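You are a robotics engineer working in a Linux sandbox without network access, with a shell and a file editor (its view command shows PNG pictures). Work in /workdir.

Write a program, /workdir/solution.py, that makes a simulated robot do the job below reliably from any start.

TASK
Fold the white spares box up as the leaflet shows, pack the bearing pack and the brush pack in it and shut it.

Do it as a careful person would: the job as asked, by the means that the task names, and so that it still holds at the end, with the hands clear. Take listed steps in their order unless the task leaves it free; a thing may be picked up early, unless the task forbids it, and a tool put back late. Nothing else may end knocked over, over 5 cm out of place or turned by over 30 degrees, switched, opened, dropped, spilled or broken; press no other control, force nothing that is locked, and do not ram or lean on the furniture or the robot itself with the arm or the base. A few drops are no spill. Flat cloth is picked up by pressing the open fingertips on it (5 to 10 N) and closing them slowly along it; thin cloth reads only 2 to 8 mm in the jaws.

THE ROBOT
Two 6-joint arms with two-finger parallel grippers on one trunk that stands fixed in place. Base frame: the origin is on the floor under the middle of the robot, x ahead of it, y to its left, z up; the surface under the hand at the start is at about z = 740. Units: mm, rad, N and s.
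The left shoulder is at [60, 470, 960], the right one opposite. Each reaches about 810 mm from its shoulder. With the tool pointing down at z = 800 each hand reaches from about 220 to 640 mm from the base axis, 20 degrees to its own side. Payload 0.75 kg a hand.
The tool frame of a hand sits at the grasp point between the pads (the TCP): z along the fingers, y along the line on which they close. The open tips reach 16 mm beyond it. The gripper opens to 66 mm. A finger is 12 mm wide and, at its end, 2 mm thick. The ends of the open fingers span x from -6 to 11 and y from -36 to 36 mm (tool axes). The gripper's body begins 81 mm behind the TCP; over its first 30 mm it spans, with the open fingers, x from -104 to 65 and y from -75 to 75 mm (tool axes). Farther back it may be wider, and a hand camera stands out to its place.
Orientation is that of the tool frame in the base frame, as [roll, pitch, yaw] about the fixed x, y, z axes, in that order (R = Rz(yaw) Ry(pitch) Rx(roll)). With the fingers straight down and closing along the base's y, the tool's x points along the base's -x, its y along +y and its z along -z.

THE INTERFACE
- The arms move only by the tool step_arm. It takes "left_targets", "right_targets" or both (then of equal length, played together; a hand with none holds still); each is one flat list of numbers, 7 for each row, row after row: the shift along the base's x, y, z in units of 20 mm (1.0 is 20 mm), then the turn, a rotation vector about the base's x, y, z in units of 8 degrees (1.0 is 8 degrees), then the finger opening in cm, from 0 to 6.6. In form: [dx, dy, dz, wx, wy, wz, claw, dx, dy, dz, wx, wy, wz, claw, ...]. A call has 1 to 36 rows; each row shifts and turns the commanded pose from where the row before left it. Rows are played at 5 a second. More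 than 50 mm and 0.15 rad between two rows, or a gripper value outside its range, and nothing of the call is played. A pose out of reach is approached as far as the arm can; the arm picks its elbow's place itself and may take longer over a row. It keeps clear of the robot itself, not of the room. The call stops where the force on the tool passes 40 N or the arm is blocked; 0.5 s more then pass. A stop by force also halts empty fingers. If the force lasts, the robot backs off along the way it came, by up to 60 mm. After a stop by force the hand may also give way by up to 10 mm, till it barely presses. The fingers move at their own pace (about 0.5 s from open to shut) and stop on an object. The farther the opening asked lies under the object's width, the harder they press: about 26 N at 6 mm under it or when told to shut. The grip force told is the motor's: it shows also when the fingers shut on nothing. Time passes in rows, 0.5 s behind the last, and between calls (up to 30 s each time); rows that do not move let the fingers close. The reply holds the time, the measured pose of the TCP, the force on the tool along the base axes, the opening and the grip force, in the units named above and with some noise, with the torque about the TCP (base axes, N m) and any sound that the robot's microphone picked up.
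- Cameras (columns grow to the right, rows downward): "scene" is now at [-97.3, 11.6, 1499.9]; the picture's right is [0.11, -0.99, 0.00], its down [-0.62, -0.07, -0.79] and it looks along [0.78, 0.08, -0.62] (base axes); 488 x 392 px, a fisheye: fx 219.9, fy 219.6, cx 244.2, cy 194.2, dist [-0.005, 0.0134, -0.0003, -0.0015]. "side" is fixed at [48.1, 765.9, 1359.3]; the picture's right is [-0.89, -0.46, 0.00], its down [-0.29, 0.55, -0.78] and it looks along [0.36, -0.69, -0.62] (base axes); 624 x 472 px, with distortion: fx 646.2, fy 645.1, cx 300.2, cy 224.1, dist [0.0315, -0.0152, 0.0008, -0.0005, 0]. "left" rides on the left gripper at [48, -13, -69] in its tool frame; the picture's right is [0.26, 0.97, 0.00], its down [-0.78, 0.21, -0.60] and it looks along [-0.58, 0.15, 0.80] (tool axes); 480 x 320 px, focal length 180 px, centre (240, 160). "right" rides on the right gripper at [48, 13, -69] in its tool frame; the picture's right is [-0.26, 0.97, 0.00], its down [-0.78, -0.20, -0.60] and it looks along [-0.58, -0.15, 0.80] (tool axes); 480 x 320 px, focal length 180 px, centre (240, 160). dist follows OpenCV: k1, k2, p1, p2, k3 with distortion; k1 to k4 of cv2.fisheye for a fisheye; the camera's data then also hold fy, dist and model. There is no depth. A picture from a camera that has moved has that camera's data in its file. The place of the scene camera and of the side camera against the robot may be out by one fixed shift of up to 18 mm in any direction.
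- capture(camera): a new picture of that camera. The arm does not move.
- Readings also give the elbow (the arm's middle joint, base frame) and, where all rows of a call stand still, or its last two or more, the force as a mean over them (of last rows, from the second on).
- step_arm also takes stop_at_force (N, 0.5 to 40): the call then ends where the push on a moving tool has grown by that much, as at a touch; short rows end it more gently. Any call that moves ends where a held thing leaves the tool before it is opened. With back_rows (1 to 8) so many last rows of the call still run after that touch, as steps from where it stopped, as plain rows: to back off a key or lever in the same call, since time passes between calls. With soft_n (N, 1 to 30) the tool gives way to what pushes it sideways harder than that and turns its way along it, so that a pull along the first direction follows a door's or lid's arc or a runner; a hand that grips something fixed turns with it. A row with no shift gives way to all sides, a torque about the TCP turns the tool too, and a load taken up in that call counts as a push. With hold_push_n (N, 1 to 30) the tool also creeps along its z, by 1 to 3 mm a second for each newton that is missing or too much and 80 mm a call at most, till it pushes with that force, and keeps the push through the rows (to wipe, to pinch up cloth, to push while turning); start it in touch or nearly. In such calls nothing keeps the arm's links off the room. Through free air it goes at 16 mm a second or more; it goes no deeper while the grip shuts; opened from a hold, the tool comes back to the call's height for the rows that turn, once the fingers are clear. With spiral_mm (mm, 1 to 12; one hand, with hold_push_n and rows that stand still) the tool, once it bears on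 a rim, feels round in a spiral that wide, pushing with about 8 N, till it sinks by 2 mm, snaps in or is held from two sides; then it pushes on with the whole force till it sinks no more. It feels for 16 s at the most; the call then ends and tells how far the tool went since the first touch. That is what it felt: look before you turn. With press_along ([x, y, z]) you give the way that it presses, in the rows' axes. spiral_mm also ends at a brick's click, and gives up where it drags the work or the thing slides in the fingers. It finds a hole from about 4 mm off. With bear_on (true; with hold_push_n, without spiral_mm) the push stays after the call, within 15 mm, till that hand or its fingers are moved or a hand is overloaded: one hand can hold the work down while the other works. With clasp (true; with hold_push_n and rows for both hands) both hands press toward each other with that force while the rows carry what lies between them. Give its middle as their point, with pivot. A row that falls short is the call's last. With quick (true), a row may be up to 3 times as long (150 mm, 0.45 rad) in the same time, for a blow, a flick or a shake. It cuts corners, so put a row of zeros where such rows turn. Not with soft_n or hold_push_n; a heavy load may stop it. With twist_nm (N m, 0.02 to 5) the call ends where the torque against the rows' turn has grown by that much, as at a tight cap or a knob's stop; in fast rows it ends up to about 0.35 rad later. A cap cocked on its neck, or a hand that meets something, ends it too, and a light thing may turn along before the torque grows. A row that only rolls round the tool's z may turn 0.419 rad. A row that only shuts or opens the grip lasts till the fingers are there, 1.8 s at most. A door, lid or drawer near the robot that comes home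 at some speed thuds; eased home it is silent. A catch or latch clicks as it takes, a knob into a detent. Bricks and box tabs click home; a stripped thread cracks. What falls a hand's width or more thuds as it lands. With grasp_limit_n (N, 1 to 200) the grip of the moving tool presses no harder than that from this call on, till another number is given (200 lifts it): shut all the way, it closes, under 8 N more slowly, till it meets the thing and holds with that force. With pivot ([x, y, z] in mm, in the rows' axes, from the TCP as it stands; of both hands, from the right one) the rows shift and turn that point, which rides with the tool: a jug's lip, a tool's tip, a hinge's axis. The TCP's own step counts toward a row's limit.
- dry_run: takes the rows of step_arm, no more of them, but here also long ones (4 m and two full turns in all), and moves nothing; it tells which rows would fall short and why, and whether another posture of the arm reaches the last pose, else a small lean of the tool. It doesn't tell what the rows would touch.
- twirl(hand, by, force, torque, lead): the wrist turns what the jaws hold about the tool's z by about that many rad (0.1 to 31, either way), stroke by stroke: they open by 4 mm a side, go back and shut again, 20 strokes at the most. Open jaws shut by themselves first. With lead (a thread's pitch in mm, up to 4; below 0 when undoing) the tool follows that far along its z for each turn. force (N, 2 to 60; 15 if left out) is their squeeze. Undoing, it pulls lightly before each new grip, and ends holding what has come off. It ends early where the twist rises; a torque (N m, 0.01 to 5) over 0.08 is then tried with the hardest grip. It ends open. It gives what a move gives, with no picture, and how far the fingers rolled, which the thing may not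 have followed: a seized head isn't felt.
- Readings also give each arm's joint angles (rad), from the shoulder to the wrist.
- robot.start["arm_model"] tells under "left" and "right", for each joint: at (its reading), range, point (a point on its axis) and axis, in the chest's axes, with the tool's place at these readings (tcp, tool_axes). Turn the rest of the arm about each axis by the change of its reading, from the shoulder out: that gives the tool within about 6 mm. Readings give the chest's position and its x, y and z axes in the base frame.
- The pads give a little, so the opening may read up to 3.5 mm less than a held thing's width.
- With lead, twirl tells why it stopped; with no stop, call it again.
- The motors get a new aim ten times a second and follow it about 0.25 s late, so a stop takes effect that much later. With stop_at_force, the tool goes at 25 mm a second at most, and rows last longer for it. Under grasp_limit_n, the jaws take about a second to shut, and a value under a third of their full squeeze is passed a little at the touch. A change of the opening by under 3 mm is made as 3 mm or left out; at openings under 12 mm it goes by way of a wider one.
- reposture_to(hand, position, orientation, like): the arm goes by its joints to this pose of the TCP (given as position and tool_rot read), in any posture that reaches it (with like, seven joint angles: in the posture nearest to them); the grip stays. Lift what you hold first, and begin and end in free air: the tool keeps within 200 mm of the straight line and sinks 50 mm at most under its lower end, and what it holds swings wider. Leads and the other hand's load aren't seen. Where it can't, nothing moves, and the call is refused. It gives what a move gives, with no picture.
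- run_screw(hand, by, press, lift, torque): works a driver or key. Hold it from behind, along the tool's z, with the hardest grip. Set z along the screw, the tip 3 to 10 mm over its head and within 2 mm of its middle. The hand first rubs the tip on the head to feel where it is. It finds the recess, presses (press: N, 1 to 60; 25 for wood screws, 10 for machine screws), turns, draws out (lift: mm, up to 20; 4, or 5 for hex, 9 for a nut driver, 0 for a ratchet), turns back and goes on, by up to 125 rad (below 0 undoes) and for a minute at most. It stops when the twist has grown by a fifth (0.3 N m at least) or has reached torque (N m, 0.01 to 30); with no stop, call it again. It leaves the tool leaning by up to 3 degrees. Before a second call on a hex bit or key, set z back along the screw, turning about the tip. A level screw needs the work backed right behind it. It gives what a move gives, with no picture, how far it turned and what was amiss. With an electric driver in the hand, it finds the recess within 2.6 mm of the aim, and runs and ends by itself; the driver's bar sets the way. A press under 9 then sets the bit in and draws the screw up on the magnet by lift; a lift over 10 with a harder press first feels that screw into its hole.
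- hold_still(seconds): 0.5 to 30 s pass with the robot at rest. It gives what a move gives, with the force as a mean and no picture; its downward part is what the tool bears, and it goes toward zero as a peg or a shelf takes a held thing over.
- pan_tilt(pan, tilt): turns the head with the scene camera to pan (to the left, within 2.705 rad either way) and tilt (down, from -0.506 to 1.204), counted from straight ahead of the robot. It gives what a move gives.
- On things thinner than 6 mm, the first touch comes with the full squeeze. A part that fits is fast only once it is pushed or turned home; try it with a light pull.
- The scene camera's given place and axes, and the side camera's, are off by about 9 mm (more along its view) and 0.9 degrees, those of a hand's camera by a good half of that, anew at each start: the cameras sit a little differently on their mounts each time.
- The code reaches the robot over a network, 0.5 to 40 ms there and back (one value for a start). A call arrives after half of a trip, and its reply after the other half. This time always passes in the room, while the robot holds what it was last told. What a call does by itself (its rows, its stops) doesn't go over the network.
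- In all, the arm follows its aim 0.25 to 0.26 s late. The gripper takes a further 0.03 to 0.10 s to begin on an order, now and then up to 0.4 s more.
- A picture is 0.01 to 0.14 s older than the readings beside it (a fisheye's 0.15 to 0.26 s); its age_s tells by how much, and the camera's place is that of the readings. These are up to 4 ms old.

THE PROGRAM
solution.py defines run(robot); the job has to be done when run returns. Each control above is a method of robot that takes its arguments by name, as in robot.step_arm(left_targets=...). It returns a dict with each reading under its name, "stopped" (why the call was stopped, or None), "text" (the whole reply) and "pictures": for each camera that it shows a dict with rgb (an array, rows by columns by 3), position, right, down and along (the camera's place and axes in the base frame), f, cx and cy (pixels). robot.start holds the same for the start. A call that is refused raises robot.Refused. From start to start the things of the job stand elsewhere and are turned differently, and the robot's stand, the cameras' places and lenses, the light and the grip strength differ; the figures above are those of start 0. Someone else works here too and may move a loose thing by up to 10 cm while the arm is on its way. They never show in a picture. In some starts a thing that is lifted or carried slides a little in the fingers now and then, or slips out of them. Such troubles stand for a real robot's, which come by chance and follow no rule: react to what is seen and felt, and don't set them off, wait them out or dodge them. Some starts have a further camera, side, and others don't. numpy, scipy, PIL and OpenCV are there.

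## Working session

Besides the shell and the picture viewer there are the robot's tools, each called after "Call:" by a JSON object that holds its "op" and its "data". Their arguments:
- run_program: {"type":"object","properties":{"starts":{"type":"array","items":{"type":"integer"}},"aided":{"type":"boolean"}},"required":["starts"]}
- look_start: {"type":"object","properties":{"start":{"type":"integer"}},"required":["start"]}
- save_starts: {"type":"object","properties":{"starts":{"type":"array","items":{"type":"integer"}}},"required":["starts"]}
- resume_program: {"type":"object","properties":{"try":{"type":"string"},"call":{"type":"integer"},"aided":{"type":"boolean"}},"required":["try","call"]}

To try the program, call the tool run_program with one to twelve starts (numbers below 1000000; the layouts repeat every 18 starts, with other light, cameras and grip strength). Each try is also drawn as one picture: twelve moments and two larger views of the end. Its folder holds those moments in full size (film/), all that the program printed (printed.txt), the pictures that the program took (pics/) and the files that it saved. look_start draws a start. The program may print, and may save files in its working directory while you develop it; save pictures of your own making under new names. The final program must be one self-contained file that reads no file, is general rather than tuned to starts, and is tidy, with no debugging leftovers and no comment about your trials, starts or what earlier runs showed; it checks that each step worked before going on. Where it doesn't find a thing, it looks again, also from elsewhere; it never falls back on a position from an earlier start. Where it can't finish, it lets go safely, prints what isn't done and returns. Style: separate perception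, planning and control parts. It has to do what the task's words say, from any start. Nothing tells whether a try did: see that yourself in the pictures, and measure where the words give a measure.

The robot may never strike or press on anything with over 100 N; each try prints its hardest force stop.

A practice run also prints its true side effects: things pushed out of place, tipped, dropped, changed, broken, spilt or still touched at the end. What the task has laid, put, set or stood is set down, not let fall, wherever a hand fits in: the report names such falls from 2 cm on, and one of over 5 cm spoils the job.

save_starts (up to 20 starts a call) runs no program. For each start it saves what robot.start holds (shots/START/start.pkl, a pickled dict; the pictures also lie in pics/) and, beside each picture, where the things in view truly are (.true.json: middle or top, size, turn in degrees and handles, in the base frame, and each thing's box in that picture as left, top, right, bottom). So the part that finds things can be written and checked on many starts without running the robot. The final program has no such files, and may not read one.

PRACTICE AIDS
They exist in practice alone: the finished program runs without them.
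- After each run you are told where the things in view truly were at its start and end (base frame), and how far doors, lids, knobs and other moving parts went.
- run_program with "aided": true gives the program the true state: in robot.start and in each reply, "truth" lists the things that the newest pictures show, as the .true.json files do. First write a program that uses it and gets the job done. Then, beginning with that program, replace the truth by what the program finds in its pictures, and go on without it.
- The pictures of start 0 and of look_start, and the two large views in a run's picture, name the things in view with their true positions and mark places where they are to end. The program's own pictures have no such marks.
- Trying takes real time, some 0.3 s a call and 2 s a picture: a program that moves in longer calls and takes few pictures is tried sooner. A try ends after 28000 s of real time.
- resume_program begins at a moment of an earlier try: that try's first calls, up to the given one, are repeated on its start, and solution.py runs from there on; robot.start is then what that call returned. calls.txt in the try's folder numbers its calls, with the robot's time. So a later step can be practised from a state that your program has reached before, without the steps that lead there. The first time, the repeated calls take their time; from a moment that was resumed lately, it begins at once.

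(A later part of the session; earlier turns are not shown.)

```bash
cd /workdir && cat solution.py && cat dev/harness.py
```

```text
import sys; sys.path.insert(0,'/workdir/dev')
from harness import *
@experiment(('026','pinched'))
def run(e):
    e.set(T=55,I=123,F=90)
    G=lambda t,p,free=False,**k:e.go(t,free=free,right=p,**k); L=lambda t,p,free=False,**k:e.go(t,free=free,left=p,**k)
    Q=lambda u,w,z,g=None,**k:Hinge(e,'O',-u,1).W(-82.5,z,0,-w/2,w if g is None else g,**k)
    G('open',Q(0,22,26,rows=3)); G('shift',Q(42,22,20,speed=8)); G('shut',[Q(42,9,20,0,rows=3),Waypoint(rows=6)],opt=dict(grasp_limit_n=8))
    unclamp(e,'left')
    al=unit([0.4,0,-1]); p=np.array([-55,-76,62.]); W=lambda s,**k:e.W(p-al*s,al,[1,0,0],**k)
    L('h',e.W([-110,60,130],al,[1,0,0],0,by_joints=True),True); L('h',W(60),True); L('h',W(20),True); L('h',W(8),True); e.ck('top')
    for f in (6,12,18,25): L(f'press{f}',[W(-f/6,push=[0,0,-f],rows=3),Waypoint(rows=4)])
    G('tighten',Waypoint(grip=0,rows=6),opt=dict(grasp_limit_n=200)); e.cap('side','left',tag='k')
    G('rel',Waypoint(grip=30,rows=5)); L('un',W(60,push=[0,0,0]),True)
    lift(e,'right',90); e.cap('side','left','right',tag='end'); e.ck('rolled')
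from clear import *
import pickle, time, os, json, traceback
SHORT={'left side':'L','right side':'R','left front ear':'LF','right front ear':'RF','left back ear':'LB','right back ear':'RB','front wall':'F','wall top':'T','inner wall':'I','back wall':'B','lid':'D','left lid wing':'LW','right lid wing':'RW','lid flap':'K'}
class Proxy:
    """counts and records calls"""
    def __init__(s,robot,n=0):
        s._r=robot; s.start=robot.start; s.Refused=robot.Refused; s.n=n; s.rec=[]; s.pics=[]; s.th={}; s.tag=''; s.f=open('log.txt' if not isinstance(robot,Fake) else '/dev/null','w'); s.last=robot.start; s.upd(robot.start)
    def upd(s,r):
        for t in r.get('truth') or []: s.th[t['name'].replace('white spares box ','')]=dict(t,n=s.n)
    def log(s,*a): print(f'#{s.n}',*a,file=s.f,flush=True)
    def state(s):
        b=s.th.get('white spares box',{})
        return f"box {b.get('centre')} yaw {b.get('yaw')} tilt {b.get('tilt')} | "+' '.join(f"{SHORT.get(n,n)}={t['now']:.0f}" for n,t in s.th.items() if 'now' in t and abs(t['now'])>0.5)
    def __getattr__(s,name):
        def call(**k):
            r=getattr(s._r,name)(**k); s.n+=1; s.upd(r)
            if isinstance(s._r,Fake): pass
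            elif name=='capture': s.pics.append((s.tag,k['camera'],dict(r,n=s.n,reading={a:b for a,b in s.last.items() if a not in('pictures','truth')})))
            elif name!='dry_run':
                s.last=r; s.rec.append((s.n,name,k,{a:b for a,b in r.items() if a not in('pictures','truth')}))
                extra=[l for l in r['text'].split('\n') if not l.startswith(('clock','left_','right_','chest','head','left joints','right joints'))]
                extra=[l for l in extra if not l.startswith('stops so far')]
                if extra: s.log('   !!',*extra)
            return r
        return call
    def dump(s):
        pickle.dump(s.pics,open('pics.pkl','wb')); pickle.dump(s.rec,open('rec.pkl','wb'))
DOWN=np.diag([-1.,1,-1])
class Exp:
    def __init__(s,robot,resume=None):
        s.r=Proxy(robot)
        if resume:
            run,name=resume; d=pickle.load(open(glob.glob(f'/workdir/runs/{run}*/ck_{name}.pkl')[0],'rb'))
            s.hands=Hands.__new__(Hands); s.hands.robot=s.r; s.hands.arms=d['arms']; s.box=d['box']; s.r.n=d['n']; s.r.th=d['th']; s.extra=d['extra']
        else:
            s.hands=Hands(s.r); s.extra={}
        s.log=s.r.log; s.data=[]; s.dry=isinstance(robot,Fake); s.ang={k:t['now'] for k,t in s.r.th.items() if 'now' in t}
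        if s.dry: s.log=print; s.r.f=open('/dev/null','w'); s.cap=s.ck=s.finish=s.track=lambda *a,**k:None
        for a in s.hands.arms.values():
            a.__dict__.setdefault('squeeze',0)
            if 'sag' not in s.extra: a.aim=a.command_for(a.goal,a.drive,a.push)
        s.extra['sag']=1
    def set(s,**k): s.ang.update({LONG[n]:v for n,v in k.items()})
    def ck(s,name):
        s.r.hold_still(seconds=0.5)
        pickle.dump(dict(arms=s.hands.arms,box=s.box,n=s.r.n,th=s.r.th,extra=s.extra),open(f'ck_{name}.pkl','wb')); s.log('CHECKPOINT',name,'call',s.r.n)
    def view(s,cam): return View(s.r.capture(camera=cam)['pictures'][cam])
    def cap(s,*cams,tag=''):
        s.r.tag=tag
        for c in cams:
            s.r.capture(camera=c)
            s.r.pics[-1][2]['dev']=dict(box=s.box.copy(),cal={h:s.hands[h].calibration.copy() for h in SIDES},q={h:s.hands[h].q.copy() for h in SIDES})
        s.log('   >>',tag,s.r.state())
    def W(s,tip,along,across,grip=None,push=None,off=0,**k):
        if 'lean' in k: k['lean']=s.box[:3,:3]@np.array(k['lean'],float)
        return Waypoint(s.box@tip_pose(tip,along,np.array(across,float))@make_pose(position=(0,-off,0)),grip,None if push is None else s.box[:3,:3]@np.array(push,float),**k)
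    def go(s,tag='',free=True,quiet=False,opt=None,**paths):
        c=clearance(s.hands,paths,s.box,s.ang if s.dry else {k:t['now'] for k,t in s.r.th.items() if 'now' in t})
        if c: s.log('   CLEAR',tag,c)
        if s.dry:
            for h,p in paths.items():
                a=s.hands[h]; a.goal,a.grip,a.push,a.drive=s.hands.steps(a,p)[-1]; a.q=a.goal; a.width=a.grip
            return True
        ok=s.hands.move(free=free,options=opt,**paths)
        if not quiet: s.rep(tag,paths)
        for h in paths:
            a=s.hands[h]; s.data.append((s.r.n,tag,h,free,a.goal.copy(),a.q.copy(),a.drive.copy(),a.push.copy(),a.aim.copy(),a.force.copy()))
        if not ok and not (opt or {}).get('stop_at_force'): raise Failure('stopped at '+tag)
        return ok
    def rep(s,tag,hs):
        o=tag+':'; Ti=inverse(s.box)
        for h in hs:
            a=s.hands[h]; tip=apply(Ti,tip_of(a.pose))
            tip0=tip; tip=tip
            o+=f" {h[0]} tip{tip} lag{tip-apply(Ti,tip_of(a.target))} F{Ti[:3,:3]@a.force} w{a.width:.1f}/{a.squeeze:.0f}N"
        s.log(o,'|',s.r.state().split('|')[1])
    def finish(s): s.r.dump(); pickle.dump(s.data,open('data.pkl','wb'))
    def track(s):
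        b=s.truebox(); 
        if 'tb0' not in s.extra: s.extra['tb0']=b; s.extra['box0']=s.box.copy()
        s.box=s.extra['box0']@inverse(s.extra['tb0'])@b
    def truebox(s):
        th=s.r.th; P={'left side':(-81.5,0),'right side':(81.5,0),'front wall':(0,-81.5),'back wall':(0,81.5),'white spares box':(0,0)}
        n=max(th[k].get('n',0) for k in P if k in th); ks=[k for k in P if k in th and th[k].get('n',0)==n]
        if n<s.r.n-1 or len(ks)<3:
            s.r.capture(camera='scene'); s.r.pics.pop(); n=s.r.n; ks=[k for k in P if k in th and th[k].get('n',0)==n]
        A=np.array([P[k] for k in ks]); B=np.array([th[k].get('pivot',th[k]['centre'])[:2] for k in ks])
        if len(ks)<2: b=th['white spares box']; return flat_pose(b['centre'][0],b['centre'][1],np.radians(b['yaw']),740)
        a=A-A.mean(0); b=B-B.mean(0); yaw=np.arctan2((a[:,0]*b[:,1]-a[:,1]*b[:,0]).sum(),(a*b).sum())
        return flat_pose(*(B.mean(0)-turn(Z*yaw)[:2,:2]@A.mean(0)),yaw,740)
    def quickcal(s):
        H=s.hands; park={h:Waypoint(make_pose(DOWN,(300,400 if h=='left' else -400,1000)),66,by_joints=True) for h in SIDES}
        s.r.pan_tilt(pan=0.15,tilt=0.85); H.move(**park)
        s.box,sc=find_blank(s.view('scene')); sight=[]; cal={h:H[h].calibration for h in SIDES}
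        pts=edge_samples(OUTLINE,10)[0]; pts=np.c_[pts,np.zeros(len(pts))]
        for h in SIDES:
            a=H[h]
            for k,(z,tilt,sw,roll) in enumerate([(1000,0,0,None),(900,10,0,None),(860,30,20,-60),(860,30,-20,-10),(850,5,15,40),(850,35,0,80),(830,10,-15,10)]):
                best=(0,None)
                for x in range(320,520,30):
                    for y in range(-150,330,30):
                        head=np.arctan2(y-SHOULDERS[h][1],x-60); sg=1 if h=='left' else -1
                        R=turn(Z*head)@turn(-Y*np.radians(tilt))@turn(X*np.radians(sw*sg))@turn(Z*(-head if roll is None else np.radians(roll*sg)))@DOWN
                        P=make_pose(R,(x,y,z)); q=a.joints_for(P)
                        if q is None or q[2]<0.75 or abs(q[4])<0.4 or x-200*R[0,2]<290: continue
                        l=apply(inverse(P@CAMERA_MOUNTS[h])@s.box,pts); uv=l[:,:2]/np.maximum(l[:,2:],1)*180
                        n=(((abs(uv[:,0])<230)&(uv[:,1]>-150)&(uv[:,1]<-20))|((abs(uv[:,0])<60)&(abs(uv[:,1])<150))).sum()
                        if n>best[0]: best=(n,P)
                H.move(**{h:Waypoint(best[1],by_joints=True)})
                v=s.view(h); cam=true_camera_pose(h,a.q,a.calibration); box=s.box
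                if k==0: v.pose=cam; box,sc=find_blank(v)
                f=fit_camera_to_blank(v,inverse(box)@cam,15 if k==0 else 10 if k<3 else 5)
                if f is None: s.log('nofit',h,k); continue
                sight.append((h,a.q.copy(),*f)); s.box,cal,res=calibrate(sight,s.box,cal)
                for hh in SIDES: H[hh].calibration=cal[hh]
            H.move(**{h:park[h]})
        s.log('cal res',res,'box',s.box[:3,3],np.degrees(yaw_of(s.box)).round(2))
        for h in SIDES: s.log(h,cal[h][:6]*1000,cal[h][6:9],cal[h][9:12]*1000,cal[h][12:])
def experiment(resume=None):
    def deco(fn):
        def run(robot):
            e=Exp(robot,resume)
            try: fn(e)
            except Failure as f: e.log('FAILURE',f); e.cap('side','left','right',tag='fail')
            except Exception: e.log(traceback.format_exc()[-600:])
            e.finish()
        return run
    return deco

HINGE={'L':(-81.5,0,0,56),'R':(81.5,0,180,56),'I':(0,-143.4,90,54.6),'K':(0,290,-90,48),'LW':(-77,230,0,47.5),'RW':(77,230,180,47.5)}
class Hinge:
    """frame: x inward, z up"""
    def __init__(s,e,name,shift=0,flip=1):
        u,v,a,s.r=HINGE[name]; s.e=e; s.T=flat_pose(u,v,np.radians(a),0)@make_pose(position=(0,shift,0)); s.flip=flip
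    def W(s,x,z,th,off,grip=None,side=0,push=None,**k):
        """off>0: (x,z) is the inner finger's pad end; off<0: the outer's"""
        t=np.radians(th); R=turn(X*np.radians(side))@turn(Y*t)
        P=s.e.box@s.T@tip_pose([x,0,z],R@-Z,R@X*s.flip)@make_pose(position=(0,-off*s.flip,0))
        return Waypoint(P,grip,None if push is None else (s.e.box@s.T)[:3,:3]@np.array(push,float),**k)
def pinch_roll(e,h,H,top=42,z0=4.5,tag=''):
    G=lambda t,p,free=False,**k:e.go(tag+t,free=free,**{h:p},**k)
    w=min(66,H.r+10); A=lambda th,z=0,w=w,**k:H.W(6.5,z0+z,th,w/2,**k)
    G('h1',A(-2.4,80,grip=w,by_joints=True),True,quiet=True); G('h2',A(-2.4,20),True,quiet=True); G('h3',A(-2.4,7),True,quiet=True)
    G('press',[A(-2.4,rows=2),A(-2.4,push=[0,0,-18],rows=2)])
    G('close',[A(-2.4,w=w-4,grip=w-13,rows=1),A(-2.4,w=w-4,rows=3)],opt=dict(grasp_limit_n=8))
    G('roll',A(top,w=w-8,rows=10))
    G('back',[A(top-10,grip=66,w=66,rows=4),A(0,w=66,rows=5)])
def arc(H,a0,a1,dip=17,z0=2.0,bias=3,th=0,side=0,step=8,grip=66):
    out=[]
    for a in np.linspace(a0,a1,int(abs(a1-a0)/step)+2):
        t=np.radians(a)
        if a<=90: x,z=-H.r*np.cos(t)-1.5*np.sin(t)+bias*np.cos(t),max(H.r*np.sin(t)-dip,1)
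        else: r=H.r-dip; x,z=-r*np.cos(t)-1.5*np.sin(t),r*np.sin(t)-1.5*np.cos(t)
        out.append(H.W(x,z+z0+1.5,th,-grip/2,side=side,speed=8))
    return out
def hold(e,h,p,along,across,force=16,grip=0,z0=5):
    W=e.W; p=np.array(p,float); k=dict(quiet=True)
    e.go('hover-hold',**{h:W(p+[0,0,100],along,across,grip,by_joints=True)},**k); e.go('',**{h:W(p+[0,0,22],along,across)},**k); e.go('',**{h:W(p+[0,0,10],along,across)},**k)
    e.go('hold',free=False,**{h:[W(p+[0,0,z0],along,across),W(p+[0,0,z0],along,across,push=[0,0,-force])]})
def lift(e,h,dz=100,grip=None):
    P=e.hands[h].target; e.go('',quiet=True,**{h:[Waypoint(push=[0,0,0]),Waypoint(nudged(P,np.array([0,0,dz,0,0,0.])),grip)]})
def park(e,h):
    e.go('',quiet=True,**{h:Waypoint(make_pose(DOWN,(300,400 if h=='left' else -400,1000)),by_joints=True)})
def slide(e,h,x,y,yaw,at=(0,40),force=18):
    S=lambda z,**k:e.W([*at,z],[0,0,-1],[1,0,0],**k); g=lambda t,p,**k:e.go(t,**{h:p},**k)
    g('h',S(80,by_joints=True,grip=66),quiet=True); g('h',S(20),quiet=True); g('h',S(9),quiet=True)
    g('press',S(4.5,push=[0,0,-force],rows=3),free=False)
    d=np.array([x,y,0])-e.box[:3,3]*[1,1,0]
    e.box=flat_pose(x,y,np.radians(yaw),e.box[2,3])
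    p=S(4.5,speed=8); p.push=unit(d)*force*0.4-Z*force; p.lean=d-Z*np.linalg.norm(d)*0.5
    g('slide',p,free=False); lift(e,h,80)
    e.track(); e.log(e.box[:3,3],np.degrees(yaw_of(e.box)),e.r.state())
def side_up(e,name,top=134):
    sg=1 if name=='L' else -1
    H=Hinge(e,name,55*sg)
    pinch_roll(e,'left',H)
    G=lambda t,p,**k:e.go(t,free=False,left=p,**k)
    G('unload',H.W(-59,4,0,-33,push=[0,0,0]),quiet=True)
    G('over',arc(H,20,60,side=-8*sg)+arc(H,60,top,side=-15*sg)); e.r.hold_still(seconds=8)
    G('rel',arc(H,top,70,bias=-6,side=-15*sg)); lift(e,'left',80)
def carry(e,h,x,y,yaw,u=-81.5,v=40):
    S=lambda z,du=0,**k:e.W([u+du,v,z],[0,0,-1],[1,0,0],**k); g=lambda t,p,**k:e.go(t,**{h:p},**k); d=np.sign(u)*4
    g('h',S(110,d,by_joints=True,grip=45),quiet=True); g('h',S(30,d),quiet=True)
    g('grip',[S(30,grip=0),S(30,rows=3)],opt=dict(grasp_limit_n=200),free=False)
    e.box=flat_pose(x,y,np.radians(yaw),e.box[2,3])
    g('carry',S(31,speed=10),free=False); g('open',S(30,d,grip=45,rows=3)); lift(e,h,80)
    e.track(); e.log(e.box[:3,3],np.degrees(yaw_of(e.box)),e.r.state())
def ear(e,h,su,sv,lean=12,w=33):
    al=[0,-sv*np.tan(np.radians(lean)),-1]
    def P(x1,x2,y,z=35,**k): return e.W([su*(81.5-(x1+x2)/2),sv*(78.3-y),z],al,[1,0,0],x2-x1,**k)
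    g=lambda t,p,**k:e.go(t,**{h:p},**k)
    g('h',P(-30,-28,-38,110,by_joints=True),quiet=True); g('h',P(-30,-28,-38),quiet=True)
    g('push',[P(-30,0,-36,speed=6),P(-30,20,-25,speed=6),P(-30,34,-5,speed=6),P(-30,36,20,speed=6),P(-30,36,45,speed=6)],free=False)
    g('pinch',P(-3.5,w-3.5,48,rows=5),free=False); e.r.hold_still(seconds=8)
    g('rel',[P(-30,36,45,rows=4),P(-30,36,-22,speed=12)],free=False); lift(e,h,80)
def SH(e,name,v=55): sg=1 if name=='L' else -1; return Hinge(e,name,v*sg,sg),sg
def over(e,name,top=134,lean=15):
    H,sg=SH(e,name,62); G=lambda t,p,**k:e.go(t,left=p,**k)
    G('h1',H.W(-64,90,0,-33,66,side=-lean*sg,by_joints=True),quiet=True); G('h2',H.W(-64,10,0,-33,side=-lean*sg),quiet=True)
    G('over',arc(H,20,top,side=-lean*sg),free=False); e.r.hold_still(seconds=8)
    G('rel',arc(H,top,70,bias=-6,side=-lean*sg),free=False); lift(e,'left',80); e.set(**{name:80})
def insist(e,h,tag='insist',tol=1.5):
    if not e.dry: e.hands[h].settle_aim(0.8); e.hands.close_in([h],tol); e.rep(tag,[h])
def over(e,name,top=134,lean=15,a0=20):
    H,sg=SH(e,name,62); G=lambda t,p,**k:e.go(t,left=p,**k)
    G('h1',H.W(-64,90,0,-33,66,side=-lean*sg,by_joints=True),quiet=True); G('h2',H.W(-64,10,0,-33,side=-lean*sg),quiet=True)
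    G('over',arc(H,a0,top,side=-lean*sg),free=False); insist(e,'left'); e.r.hold_still(seconds=8)
    G('rel',arc(H,top,70,bias=-6,side=-lean*sg),free=False); lift(e,'left',80); e.set(**{name:80})
def movepack(e,name,x,y,yaw=0):
    t=e.r.th[name]; g=lambda t,p,**k:e.go(t,right=p,**k)
    def P(c,a,z,**k): a=np.radians(a); return Waypoint(tip_pose([c[0],c[1],740+z],[0,0,-1],np.array([-np.sin(a),np.cos(a),0])),**k)
    c,a=t['centre'],t['yaw']
    g('h',P(c,a,100,grip=66,by_joints=True),quiet=True); g('h',P(c,a,35),quiet=True); g('down',P(c,a,8))
    g('grip',[P(c,a,8,grip=0),P(c,a,8,rows=3)],free=False,opt=dict(grasp_limit_n=200)); g('up',P(c,a,60)); g('to',P((x,y),yaw,40),quiet=True); g('put',P((x,y),yaw,7,speed=10),free=False)
    g('open',Waypoint(grip=66,rows=2),free=False,quiet=True); lift(e,'right')
def flapW(e,name,ang,pt,indir,flip,**k):
    """tool pinching panel `name` at flat point pt, pointing along flat direction indir"""
    T=e.box@panel_poses({LONG[a]:b for a,b in ang.items()})[LONG[name]]
    return Waypoint(T@tip_pose([*pt,1.45],[*indir,0],Z*flip),**k)
def ear(e,h,su,sv,top=150,flip=1,S=87,r=40):
    sn='L' if su<0 else 'R'; n=sn+('F' if sv<0 else 'B'); g=lambda t,p,**k:e.go(t,**{h:p},**k)
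    P=lambda a,up=0,**k:flapW(e,n,{sn:S,n:a},(su*(115+up),sv*(78.3+r)),(-su,0),flip,**k)
    g('h',P(0,80,grip=36,by_joints=True),quiet=True); g('h',P(0),quiet=True)
    g('grip',[P(0,grip=0),P(0,rows=3)],free=False,opt=dict(grasp_limit_n=200))
    for a0,a1 in ((0,50),(50,100),(100,top)):
        g(f'turn{a1}',[P(a) for a in np.linspace(a0,a1,8)[1:]],free=False)
        if not e.dry: e.log('   Tz',e.r.last[h+'_wrist_torque'],'dq',(e.hands[h].q-e.hands[h].goal)*1000)
    e.r.hold_still(seconds=8)
    g('back',[P(a) for a in np.linspace(top,92,8)[1:]],free=False)
    g('open',P(92,grip=24,rows=3),free=False); g('up',P(92,70)); e.set(**{n:90})
HINGE['O']=(0,0,90,0)
def chain(F,T,I,r=40):
    p=apply(panel_poses({'front wall':F,'wall top':T,'inner wall':I})['inner wall'],[0,-143.4-r,0]); return p[1],p[2]
def pinch_roll(e,h,H,top=42,z0=4.5,tag='',wait=0):
    G=lambda t,p,free=False,**k:e.go(tag+t,free=free,**{h:p},**k)
    w=min(66,H.r+10); A=lambda th,z=0,w=w,**k:H.W(6.5,z0+z,th,w/2,**k)
    G('h1',A(-2.4,80,grip=w,by_joints=True),True,quiet=True); G('h2',A(-2.4,20),True,quiet=True); G('h3',A(-2.4,7),True,quiet=True)
    G('press',[A(-2.4,rows=2),A(-2.4,push=[0,0,-18],rows=2)])
    G('close',[A(-2.4,w=w-4,grip=w-13,rows=1),A(-2.4,w=w-4,rows=3)],opt=dict(grasp_limit_n=8))
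    G('roll',A(top,w=w-4-top/10,rows=10))
    if wait: e.r.hold_still(seconds=wait)
    G('back',[A(top-10,grip=66,w=66,rows=4),A(0,w=66,rows=5)])
def two(e,inner,outer,flip=1,u=0,**k):
    """both pads' ends given in the box's (v,z) plane; inner is the +v one"""
    a,b=np.array(inner,float),np.array(outer,float); d=a-b; w=np.linalg.norm(d); th=-np.degrees(np.arctan2(d[1],d[0]))
    return Hinge(e,'O',-u,flip).W(a[0],a[1]+2.5,th,w/2,w,**k)
def clamp(e,h,u=-81.5,v=45,lean=25,force=12,flip=1):
    al=[0,-np.tan(np.radians(lean)),-1]
    S=lambda z,du=0,**k:e.W(np.array([u+du,v,28])-np.array(al)*(z-28),al,[flip,0,0],**k); g=lambda t,p,**k:e.go(t,**{h:p},**k); d=np.sign(u)*4
    g('h',S(110,d,by_joints=True,grip=45),quiet=True); g('h',S(60,d),quiet=True); g('h',S(28,d),quiet=True)
    g('grip',[S(28,grip=0),S(28,rows=3)],opt=dict(grasp_limit_n=200),free=False,quiet=True)
    g('press',S(28,push=[0,0,-force],rows=2),free=False)
def unclamp(e,h):
    e.go('',quiet=True,free=False,**{h:[Waypoint(push=[0,0,0]),Waypoint(grip=40,rows=3)]}); lift(e,h,80)
def front_up(e):
    O=Hinge(e,'O',0,1); G=lambda t,p,free=False,**k:e.go(t,free=free,right=p,**k)
    Q=lambda v,z,th,**k:O.W(v,z+1.5,th,-33,66,speed=8,**k); k=dict(quiet=True)
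    G('h',Q(-215,90,-45,by_joints=True),True,**k); G('h',Q(-215,30,-45),True,**k); G('h',Q(-210,10,-45),True,**k); G('h',Q(-200,6,-45),True,**k)
    G('up',[Q(-165,5,-45),Q(-150,12,-45),Q(-138,22,-45),Q(-122,36,-42),Q(-102,44,-38),Q(-84,45,-33)]); e.r.hold_still(seconds=5)
    G('r1',[Q(-102,44,-33),Q(-130,45,-33)],**k); G('r2',Q(-175,115,-33),True)
def onwall(F,T,I,d):
    return apply(panel_poses({'front wall':F,'wall top':T,'inner wall':I})['inner wall'],[0,-143.4-d,0])[1:]
```

```bash
cd /workdir && cat src/a_geometry.py src/a_model.py src/c_control.py
```

```text
"""Folds the white spares box, packs the bearing pack and the brush pack in it and shuts it.

Units are mm, rad and N; names that end in _deg and the box's fold angles are in degrees.
The box frame has its origin on the table under the middle of the box's floor, with x toward
the box's right side, y toward its lid and z up.
"""
import itertools

import cv2
import numpy as np
from scipy.ndimage import map_coordinates
from scipy.optimize import least_squares
from scipy.spatial.transform import Rotation

SIDES = ("left", "right")
X, Y, Z = np.eye(3)


class Failure(Exception):
    """A step of the job that could not be done."""


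# ------------------------------------------------------------------------------------------------
# Geometry and arm kinematics
# ------------------------------------------------------------------------------------------------

def unit(vector):
    vector = np.asarray(vector, float)
    return vector / np.linalg.norm(vector)


def turn(rotvec):
    return cv2.Rodrigues(np.asarray(rotvec, float))[0]


def rotvec_of(matrix):
    return Rotation.from_matrix(matrix).as_rotvec()


def wrap(angle):
    return (angle + np.pi) % (2 * np.pi) - np.pi


def make_pose(rotation=np.eye(3), position=(0, 0, 0)):
    pose = np.eye(4)
    pose[:3, :3], pose[:3, 3] = rotation, position
    return pose


def inverse(pose):
    return make_pose(pose[:3, :3].T, -pose[:3, :3].T @ pose[:3, 3])


def apply(pose, points):
    return np.asarray(points, float) @ pose[:3, :3].T + pose[:3, 3]


def nudged(pose, step):
    """The pose shifted by step[:3] and turned about its own origin by the vector step[3:]."""
    return make_pose(turn(step[3:]) @ pose[:3, :3], pose[:3, 3] + step[:3])


def step_between(start, end):
    return np.r_[end[:3, 3] - start[:3, 3], rotvec_of(end[:3, :3] @ start[:3, :3].T)]


def flat_pose(x, y, yaw, z):
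    return make_pose(turn(Z * yaw), (x, y, z))


def yaw_of(pose):
    return np.arctan2(pose[1, 0], pose[0, 0])


SHOULDERS = {"left": np.array([60.0, 470.0, 960.0]), "right": np.array([60.0, -470.0, 960.0])}
JOINT_SIGNS = {"left": np.array([-1, 1, 1, -1, 1, -1]), "right": np.ones(6)}
JOINT_LOW = np.array([-3.054, -1.815, 0.035, -3.054, -1.832, -3.054])
JOINT_HIGH = np.array([3.054, 1.221, 3.106, 3.054, 2.199, 3.054])
UPPER_ARM, FOREARM, HAND_LENGTH = np.array([60.0, 0.0, 300.0]), 300.0, 199.8
TOOL_AXES = np.array([[0.0, 0.0, 1.0], [0.0, 1.0, 0.0], [-1.0, 0.0, 0.0]])
TIP_REACH = 16.0


def arm_chain(side, q):
    """The tool's pose, and each joint's axis and a point on it."""
    shoulder = SHOULDERS[side]
    waist = turn(Z * q[0])
    elbow = shoulder + waist @ turn(Y * q[1]) @ UPPER_ARM
    forearm = waist @ turn(Y * (q[1] + q[2] - np.pi / 2))
    wrist = elbow + forearm[:, 0] * FOREARM
    rolled = forearm @ turn(X * q[3])
    tool = rolled @ turn(Y * q[4]) @ turn(X * q[5]) @ TOOL_AXES
    axes = np.array([Z, waist[:, 1], waist[:, 1], forearm[:, 0], rolled[:, 1], tool[:, 2]])
    points = np.array([shoulder, shoulder, elbow, wrist, wrist, wrist])
    return make_pose(tool, wrist + tool[:, 2] * HAND_LENGTH), axes, points


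def tool_pose(side, q):
    return arm_chain(side, q)[0]


def joint_angles(side, pose, like=None):
    """Inverse kinematics with the elbow up; None where the wrist is out of reach."""
    wrist = pose[:3, 3] - pose[:3, 2] * HAND_LENGTH - SHOULDERS[side]
    upper, out, far = np.linalg.norm(UPPER_ARM), np.hypot(*wrist[:2]), np.linalg.norm(wrist)
    cosine = (upper ** 2 + far ** 2 - FOREARM ** 2) / (2 * upper * far)
    if abs(cosine) > 1:
        return None
    heading = np.arctan2(wrist[1], wrist[0])
    rise = np.arctan2(wrist[2], out) + np.arccos(cosine)
    lean = np.pi / 2 - rise - np.arctan2(UPPER_ARM[0], UPPER_ARM[2])
    dip = -np.arctan2(wrist[2] - upper * np.sin(rise), out - upper * np.cos(rise))
    rest = (turn(Z * heading) @ turn(Y * dip)).T @ pose[:3, :3] @ TOOL_AXES.T
    q = np.array([heading, lean, dip - lean + np.pi / 2, np.arctan2(rest[1, 0], -rest[2, 0]),
                  np.arccos(np.clip(rest[0, 0], -1, 1)), np.arctan2(rest[0, 1], rest[0, 2])])
    if like is not None:
        flipped = np.r_[q[:3], wrap(q[3] + np.pi), -q[4], wrap(q[5] + np.pi)]
        if np.abs(flipped - like).sum() < np.abs(q - like).sum():
            return flipped
    return q


def tip_pose(tip, along, across):
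    """The tool's pose with the fingertips at tip, the fingers along one way and closing across."""
    along = unit(along)
    across = unit(across - along * np.dot(across, along))
    rotation = np.column_stack([np.cross(across, along), across, along])
    return make_pose(rotation, np.asarray(tip, float) - TIP_REACH * along)


def tip_of(pose):
    return pose[:3, 3] + TIP_REACH * pose[:3, 2]


# ------------------------------------------------------------------------------------------------
# Models of the box and of the hands
# ------------------------------------------------------------------------------------------------

TABLE_Z, BOARD = 740.0, 2.9


def mirrored(half):
    return half + [(-x, y) for x, y in half[::-1]]


class Panel:
    """One panel of the blank: its outline when flat, and the crease that joins it to its parent."""

    def __init__(self, parent, hinge, outward, outline, flip=(1, 1)):
        self.parent = parent
        self.hinge = np.r_[np.multiply(hinge, flip), BOARD / 2]
        self.outward = np.r_[np.multiply(outward, flip), 0.0]
        self.axis = np.cross(self.outward, Z)
        self.outline = np.multiply(outline, flip, dtype=float)[::flip[0] * flip[1]]
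        self.depth = ((self.outline - self.hinge[:2]) @ self.outward[:2]).max()


def blank_panels():
    """All panels, parents first. Outlines run counter-clockwise as seen from the inside."""
    panels = {"floor": Panel(None, (0, 0), (1, 0), mirrored([(81.5, -81.6), (81.5, 81.6)]))}
    for name, hinge, outward, parent, half in (
            ("front wall", -81.6, -1, "floor", [(83, -136.7), (83, -81.6)]),
            ("wall top", -136.7, -1, "front wall", [(79.5, -143.4), (79.5, -136.7)]),
            ("inner wall", -143.4, -1, "wall top", [(76.5, -198), (79.5, -143.4)]),
            ("back wall", 81.6, 1, "floor", [(82, 81.6), (82, 136.5)]),
            ("lid", 136.5, 1, "back wall", [(77, 136.5), (77, 290)]),
            ("lid flap", 290, 1, "lid", [(73.5, 290), (61.5, 338)])):
        panels[name] = Panel(parent, (0, hinge), (0, outward), mirrored(half))
    for side, x in (("left", -1), ("right", 1)):
        panels[f"{side} side"] = Panel(
            "floor", (81.5, 0), (1, 0), [(81.5, -79.5), (137.5, -79.5), (137.5, 79.5), (81.5, 79.5)], (x, 1))
        panels[f"{side} lid wing"] = Panel(
            "lid", (77, 214), (1, 0),
            [(77, 143), (90, 149), (100, 158), (112, 175), (124.5, 196), (124.5, 266), (77, 285)], (x, 1))
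        for end, y in (("front", -1), ("back", 1)):
            panels[f"{side} {end} ear"] = Panel(
                f"{side} side", (110, 78.3), (0, 1),
                [(85, 78.3), (135.5, 78.3), (135.5, 119), (125.5, 139), (85, 139)], (x, y))
    return panels


PANELS = blank_panels()


def panel_poses(angles):
    """For each panel, the motion in the box frame that takes it from flat to these fold angles."""
    poses = {None: np.eye(4)}
    for name, panel in PANELS.items():
        rotation = turn(panel.axis * np.radians(angles.get(name, 0.0)))
        poses[name] = poses[panel.parent] @ make_pose(rotation, panel.hinge - rotation @ panel.hinge)
    return poses


def outside_outline(outline, points):
    """How far flat points lie outside a convex outline; negative inside."""
    edges = np.roll(outline, -1, 0) - outline
    normals = np.c_[edges[:, 1], -edges[:, 0]] / np.linalg.norm(edges, axis=1)[:, None]
    return (points[..., :2] @ normals.T - (outline * normals).sum(1)).max(-1)


def hand_blocks(side, opening):
    """Blocks that enclose a hand, as (low corner, high corner) in the tool frame."""
    camera = -13 if side == "left" else 13
    blocks = [((-20, -77, 90), (28, 77, 116)), ((20, camera - 14, 83), (64, camera + 14, 112)),
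              ((-42, -24, 100), (24, 24, 152)), ((-118, -26, 114), (-42, 26, 156)),
              ((-32, -32, 152), (32, 32, 235))]
    for low, high in ((0, 8), (8, 18), (18, 32), (32, 50), (50, 90)):
        middle = (low + high) / 2
        wide, inner, outer = 6 + 0.33 * middle, opening / 2 + 0.085 * middle, opening / 2 + 2 + min(middle / 2, 25)
        blocks += [((-wide, inner, low), (wide, outer, high)), ((-wide, -outer, low), (wide, -inner, high))]
    return np.sort(np.array(blocks, float) * [1, 1, -1] + [0, 0, TIP_REACH], axis=1)


def outside_blocks(blocks, points):
    """The distance from each point to the nearest block; negative inside."""
    beyond = np.maximum(blocks[:, 0] - points[..., None, :], points[..., None, :] - blocks[:, 1])
    return (np.linalg.norm(np.maximum(beyond, 0), axis=-1) + np.minimum(beyond.max(-1), 0)).min(-1)


def block_points(blocks):
    shares = np.array(list(itertools.product((0, 0.5, 1), repeat=3)))
    return (blocks[:, None, 0] + shares * (blocks[:, None, 1] - blocks[:, None, 0])).reshape(-1, 3)


# ------------------------------------------------------------------------------------------------
# Control: soft arms with joint friction, moved along paths of true tool poses
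# ------------------------------------------------------------------------------------------------

FRICTION_BAND = np.array([2.5, 20.5, 9.0, 3.0, 5.0, 3.0]) / 1000      # how far a joint trails
JOINT_STIFFNESS = np.array([165.0, 200.0, 350.0, 57.0, 130.0, 10.0]) * 1000     # N mm per rad
ELBOW_LOAD, WRIST_LOAD, HAND_MOMENT = 8.7, 6.4, 490.0      # weight that the motors don't make up for
MAX_ROWS, ROW_SHIFT, ROW_TURN = 36, 48.0, 0.145


class Arm:
    """One arm: its readings, its calibration and the pose that it is believed to be told."""

    def __init__(self, side, reply):
        self.side = side
        self.calibration = np.zeros(len(CALIBRATION_SPREAD))
        self.read(reply)
        self.grip = min(self.width, 66.0)
        self.restart()

    def read(self, reply):
        side = self.side
        rough = np.array(reply[side + "_joint angles"])[[0, 1, 3, 4, 5, 6]] * JOINT_SIGNS[side]
        rotation = Rotation.from_euler("xyz", reply[side + "_tool_rot"]).as_matrix()
        fine = joint_angles(side, make_pose(rotation, reply[side + "_position"]), rough)
        self.q = fine if fine is not None and np.abs(fine - rough).max() < 0.03 else rough
        self.width = reply[side + "_width"]
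        self.squeeze = reply[side + "_finger_force"]
        self.force = np.array(reply[side + "_force"])

    @property
    def pose(self):
        return true_tool_pose(self.side, self.q, self.calibration)

    @property
    def target(self):
        return true_tool_pose(self.side, self.goal, self.calibration)

    def joints_for(self, pose, like=None):
        """The readings at which the tool truly has this pose; None where there are none."""
        shifted = make_pose(pose[:3, :3], pose[:3, 3] - self.calibration[12:15])
        q = joint_angles(self.side, shifted, like)
        if q is None:
            return None
        q = q - self.calibration[:6]
        return q if (q > JOINT_LOW).all() and (q < JOINT_HIGH).all() else None

    def command_for(self, q, drive, push):
        """The pose to command so that the joints come to q and the fingertips push as asked."""
        pose, axes, points = arm_chain(self.side, q)
        torque = np.cross(axes, tip_of(pose) - points) @ push
        levers = ELBOW_LOAD * (points[2] - np.vstack([points[:2], [points[2]] * 4])) \
            + WRIST_LOAD * (points[3] - points) + HAND_MOMENT * pose[:3, 2]
        torque += np.cross(axes, levers) @ Z
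        return tool_pose(self.side, q + FRICTION_BAND * drive + torque / JOINT_STIFFNESS)

    def drive_along(self, q, direction):
        """Which way each joint has to overcome its friction to shift the tool along direction."""
        pose, axes, points = arm_chain(self.side, q)
        jacobian = np.vstack([np.cross(axes, pose[:3, 3] - points).T, axes.T])
        return np.clip(np.linalg.lstsq(jacobian, np.r_[5 * unit(direction), 0, 0, 0], rcond=1e-5)[0] / 0.002, -1, 1)

    def rows_to(self, q, grip, push, drive):
        """Advances the goal by one step and gives the row that commands it."""
        self.goal, self.grip, self.push, self.drive = q, grip, push, drive
        aim = self.command_for(q, self.drive, push)
        step, self.aim = step_between(self.aim, aim), aim
        return np.r_[step[:3] / 20, step[3:] / np.radians(8), grip / 10]

    def settle_aim(self, share):
        """Corrects the believed command by what the readings show in free air."""
        seen = self.command_for(self.q, self.drive, self.push)
        self.aim = nudged(self.aim, share * step_between(self.aim, seen))

    def restart(self):
        """Takes up the readings as the goal, as after a call that was cut short."""
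        self.goal, self.drive, self.push = self.q.copy(), np.zeros(6), np.zeros(3)
        self.aim = self.command_for(self.q, self.drive, self.push)


class Waypoint:
    """A true tool pose, with the opening and the push to have there; None keeps what was."""

    def __init__(self, pose=None, grip=None, push=None, speed=30.0, by_joints=False, rows=1, lean=None):
        self.pose, self.grip, self.push, self.lean = pose, grip, push, lean
        self.speed, self.by_joints, self.rows = speed, by_joints, rows


class Hands:
    """Plays waypoints on both arms."""

    def __init__(self, robot):
        self.robot = robot
        self.arms = {side: Arm(side, robot.start) for side in SIDES}
        self.heard = ""

    def __getitem__(self, side):
        return self.arms[side]

    def move(self, free=True, options=None, **paths):
        """Moves the named hands through their waypoints together; tells if all rows were played."""
        steps = {side: self.steps(self.arms[side], path) for side, path in paths.items()}
        count = max(len(track) for track in steps.values())
        rows = {side: [] for side in steps}
        for index in range(count):
            new = {side: self.arms[side].rows_to(*track[min(index, len(track) - 1)])
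                   for side, track in steps.items()}
            parts = max(int(max(np.linalg.norm(row[:3]) * 20 / ROW_SHIFT,
                                np.linalg.norm(row[3:6]) * np.radians(8) / ROW_TURN)) + 1
                        for row in new.values())
            for side, row in new.items():
                rows[side] += [np.r_[row[:6] / parts, row[6]]] * parts
        done = self.play(rows, options or {})
        for side in paths:
            if not done:
                self.arms[side].restart()
            elif free is True or (free and side in free):
                self.arms[side].settle_aim(0.6)
        return done

    def play(self, rows, options):
        self.heard = ""
        for first in range(0, max(map(len, rows.values())), MAX_ROWS):
            reply = self.robot.step_arm(**options, **{
                side + "_targets": np.ravel(track[first:first + MAX_ROWS]).tolist()
                for side, track in rows.items()})
            for arm in self.arms.values():
                arm.read(reply)
            self.heard += reply["text"]
            if reply["stopped"] or "out of reach" in reply["text"]:
                return False
        return True

    @staticmethod
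    def steps(arm, path):
        """One (joints, opening, push) for each row along the waypoints."""
        q, grip, push, drive = arm.goal, arm.grip, arm.push, arm.drive
        steps = []
        for point in path if isinstance(path, list) else [path]:
            start = true_tool_pose(arm.side, q, arm.calibration)
            end = start if point.pose is None else point.pose
            step = step_between(start, end)
            first_grip, grip = grip, grip if point.grip is None else point.grip
            first_push, push = push, push if point.push is None else np.asarray(point.push, float)
            first, last = q, arm.joints_for(end, None if point.by_joints else q)
            if last is None:
                raise Failure(f"the {arm.side} hand can't reach {end[:3, 3].round()}")
            swing = np.abs(last - first).max() if point.by_joints else np.linalg.norm(step[3:])
            count = int(np.ceil(max(point.rows, np.linalg.norm(step[:3]) / point.speed, swing / 0.12)))
            first_drive = drive
            for share in np.arange(1, count + 1) / count:
                before = q
                if point.by_joints:
                    q = first + share * (last - first)
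                else:
                    q = arm.joints_for(nudged(start, share * step), q)
                if q is None:
                    raise Failure(f"the {arm.side} hand can't get to {end[:3, 3].round()}")
                if point.lean is None:
                    drive = np.clip(drive + (q - before) / 0.002, -1, 1)
                else:
                    drive = first_drive + share * (arm.drive_along(last, point.lean) - first_drive)
                steps.append((q, first_grip + share * (grip - first_grip), first_push + share * (push - first_push), drive))
        return steps

    def close_in(self, sides, tolerance=1.5, tries=3):
        """Repeats the last free goal until the readings agree with it."""
        for _ in range(tries):
            late = {}
            for side in sides:
                arm = self.arms[side]
                if np.linalg.norm(tip_of(arm.pose) - tip_of(arm.target)) > tolerance:
                    before = arm.drive
                    arm.drive = np.clip(before + (arm.goal - arm.q) / 0.002, -1, 1)
                    late[side] = Waypoint()
            if not late:
                return
            self.move(**late)
```

Call:
{"op": "resume_program", "data": {"try": "runs/026_start7", "call": 229, "aided": true}}

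```text
start 7: the program ran to its end; ended at 515 s after 24 calls; force stops 0; side effects: none; picture: runs/029_start7/film.png
truly, at the start (base frame, mm): white spares box middle [476.0, 82.0, 741.0], turned 12.0 degrees; bearing pack middle [326.0, -228.0, 748.0], turned 3.0 degrees; white spares box inside top [475.0, 83.0, 743.0], turned 12.0 degrees; brush pack middle [459.0, -205.0, 748.0], turned 6.0 degrees; white spares box left front ear middle [392.0, -46.0, 741.0], turned to -0.0 degrees (shut 90.0, open 0.0); white spares box left back ear middle [346.0, 164.0, 741.0], turned to 0.0 degrees (shut 90.0, open 0.0); white spares box inner wall middle [512.0, -85.0, 741.0], turned to -0.0 degrees (shut 90.0, open 0.0); white spares box left side middle [369.0, 59.0, 741.0], turned to -0.0 degrees (shut 90.0, open 0.0); white spares box wall top middle [506.0, -55.0, 741.0], turned to -0.0 degrees (shut 90.0, open 0.0); white spares box front wall middle [499.0, -25.0, 741.0], turned to -0.0 degrees (shut 90.0, open 0.0); white spares box left lid wing middle [334.0, 273.0, 741.0], turned to 0.0 degrees (shut 90.0, open 0.0); white spares box back wall middle [453.0, 189.0, 741.0], turned to -0.0 degrees (shut 90.0, open 0.0); white spares box lid middle [430.0, 290.0, 741.0], turned to 0.0 degrees (shut 90.0, open 0.0); white spares box right front ear middle [605.0, 0.0, 741.0], turned to -0.0 degrees (shut 90.0, open 0.0); white spares box right back ear middle [559.0, 210.0, 741.0], turned to 0.0 degrees (shut 90.0, open 0.0); white spares box right side middle [582.0, 105.0, 741.0], turned to -0.0 degrees (shut 90.0, open 0.0)
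truly, at the end (base frame, mm): white spares box middle [409.0, 37.0, 741.0], turned -1.0 degrees; bearing pack middle [311.0, -375.0, 748.0], turned 0.0 degrees; white spares box inside top [409.0, 38.0, 743.0], turned -1.0 degrees; brush pack middle [452.0, -373.0, 748.0], turned 0.0 degrees; white spares box wall top middle [408.0, -42.0, 797.0], turned to 88.5 degrees (shut 90.0, open 0.0); white spares box front wall middle [408.0, -45.0, 769.0], turned to 89.5 degrees (shut 90.0, open 0.0); white spares box inner wall middle [408.0, -38.0, 770.0], turned to 90.8 degrees (shut 90.0, open 0.0); white spares box left side middle [327.0, 38.0, 769.0], turned to 89.8 degrees (shut 90.0, open 0.0); white spares box right side middle [491.0, 35.0, 769.0], turned to 89.2 degrees (shut 90.0, open 0.0); white spares box right back ear middle [463.0, 114.0, 769.0], turned to 89.3 degrees (shut 90.0, open 0.0); white spares box back wall middle [410.0, 146.0, 741.0], turned to 0.0 degrees (shut 90.0, open 0.0); leaflet middle [714.0, 136.0, 873.0], turned -83.0 degrees; white spares box left lid wing middle [314.0, 254.0, 742.0], turned to 0.2 degrees (shut 90.0, open 0.0); white spares box lid middle [412.0, 250.0, 741.0], turned to -0.0 degrees (shut 90.0, open 0.0); white spares box right lid wing middle [510.0, 252.0, 742.0], turned to 0.6 degrees (shut 90.0, open 0.0); white spares box lid flap middle [413.0, 349.0, 742.0], turned to 0.1 degrees (shut 90.0, open 0.0)
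truly, parts that move: white spares box left front ear turns from 90 (shut) to 0 (open) degrees: -0 at the start, -0 to -0 on the way, -0 at the end; white spares box left back ear turns from 90 (shut) to 0 (open) degrees: 0 at the start, 0 to 84.2 on the way, 72.1 at the end; white spares box inner wall turns from 90 (shut) to 0 (open) degrees: -0 at the start, -0 to 121.8 on the way, 90.8 at the end; white spares box left side turns from 90 (shut) to 0 (open) degrees: -0 at the start, -0 to 89.8 on the way, 89.8 at the end; white spares box wall top turns from 90 (shut) to 0 (open) degrees: -0 at the start, -0 to 88.5 on the way, 88.5 at the end; white spares box front wall turns from 90 (shut) to 0 (open) degrees: -0 at the start, -0 to 90.5 on the way, 89.5 at the end; white spares box left lid wing turns from 90 (shut) to 0 (open) degrees: 0 at the start, 0 to 0.2 on the way, 0.2 at the end; white spares box back wall turns from 90 (shut) to 0 (open) degrees: -0 at the start, -1.5 to 0.2 on the way, 0 at the end
```

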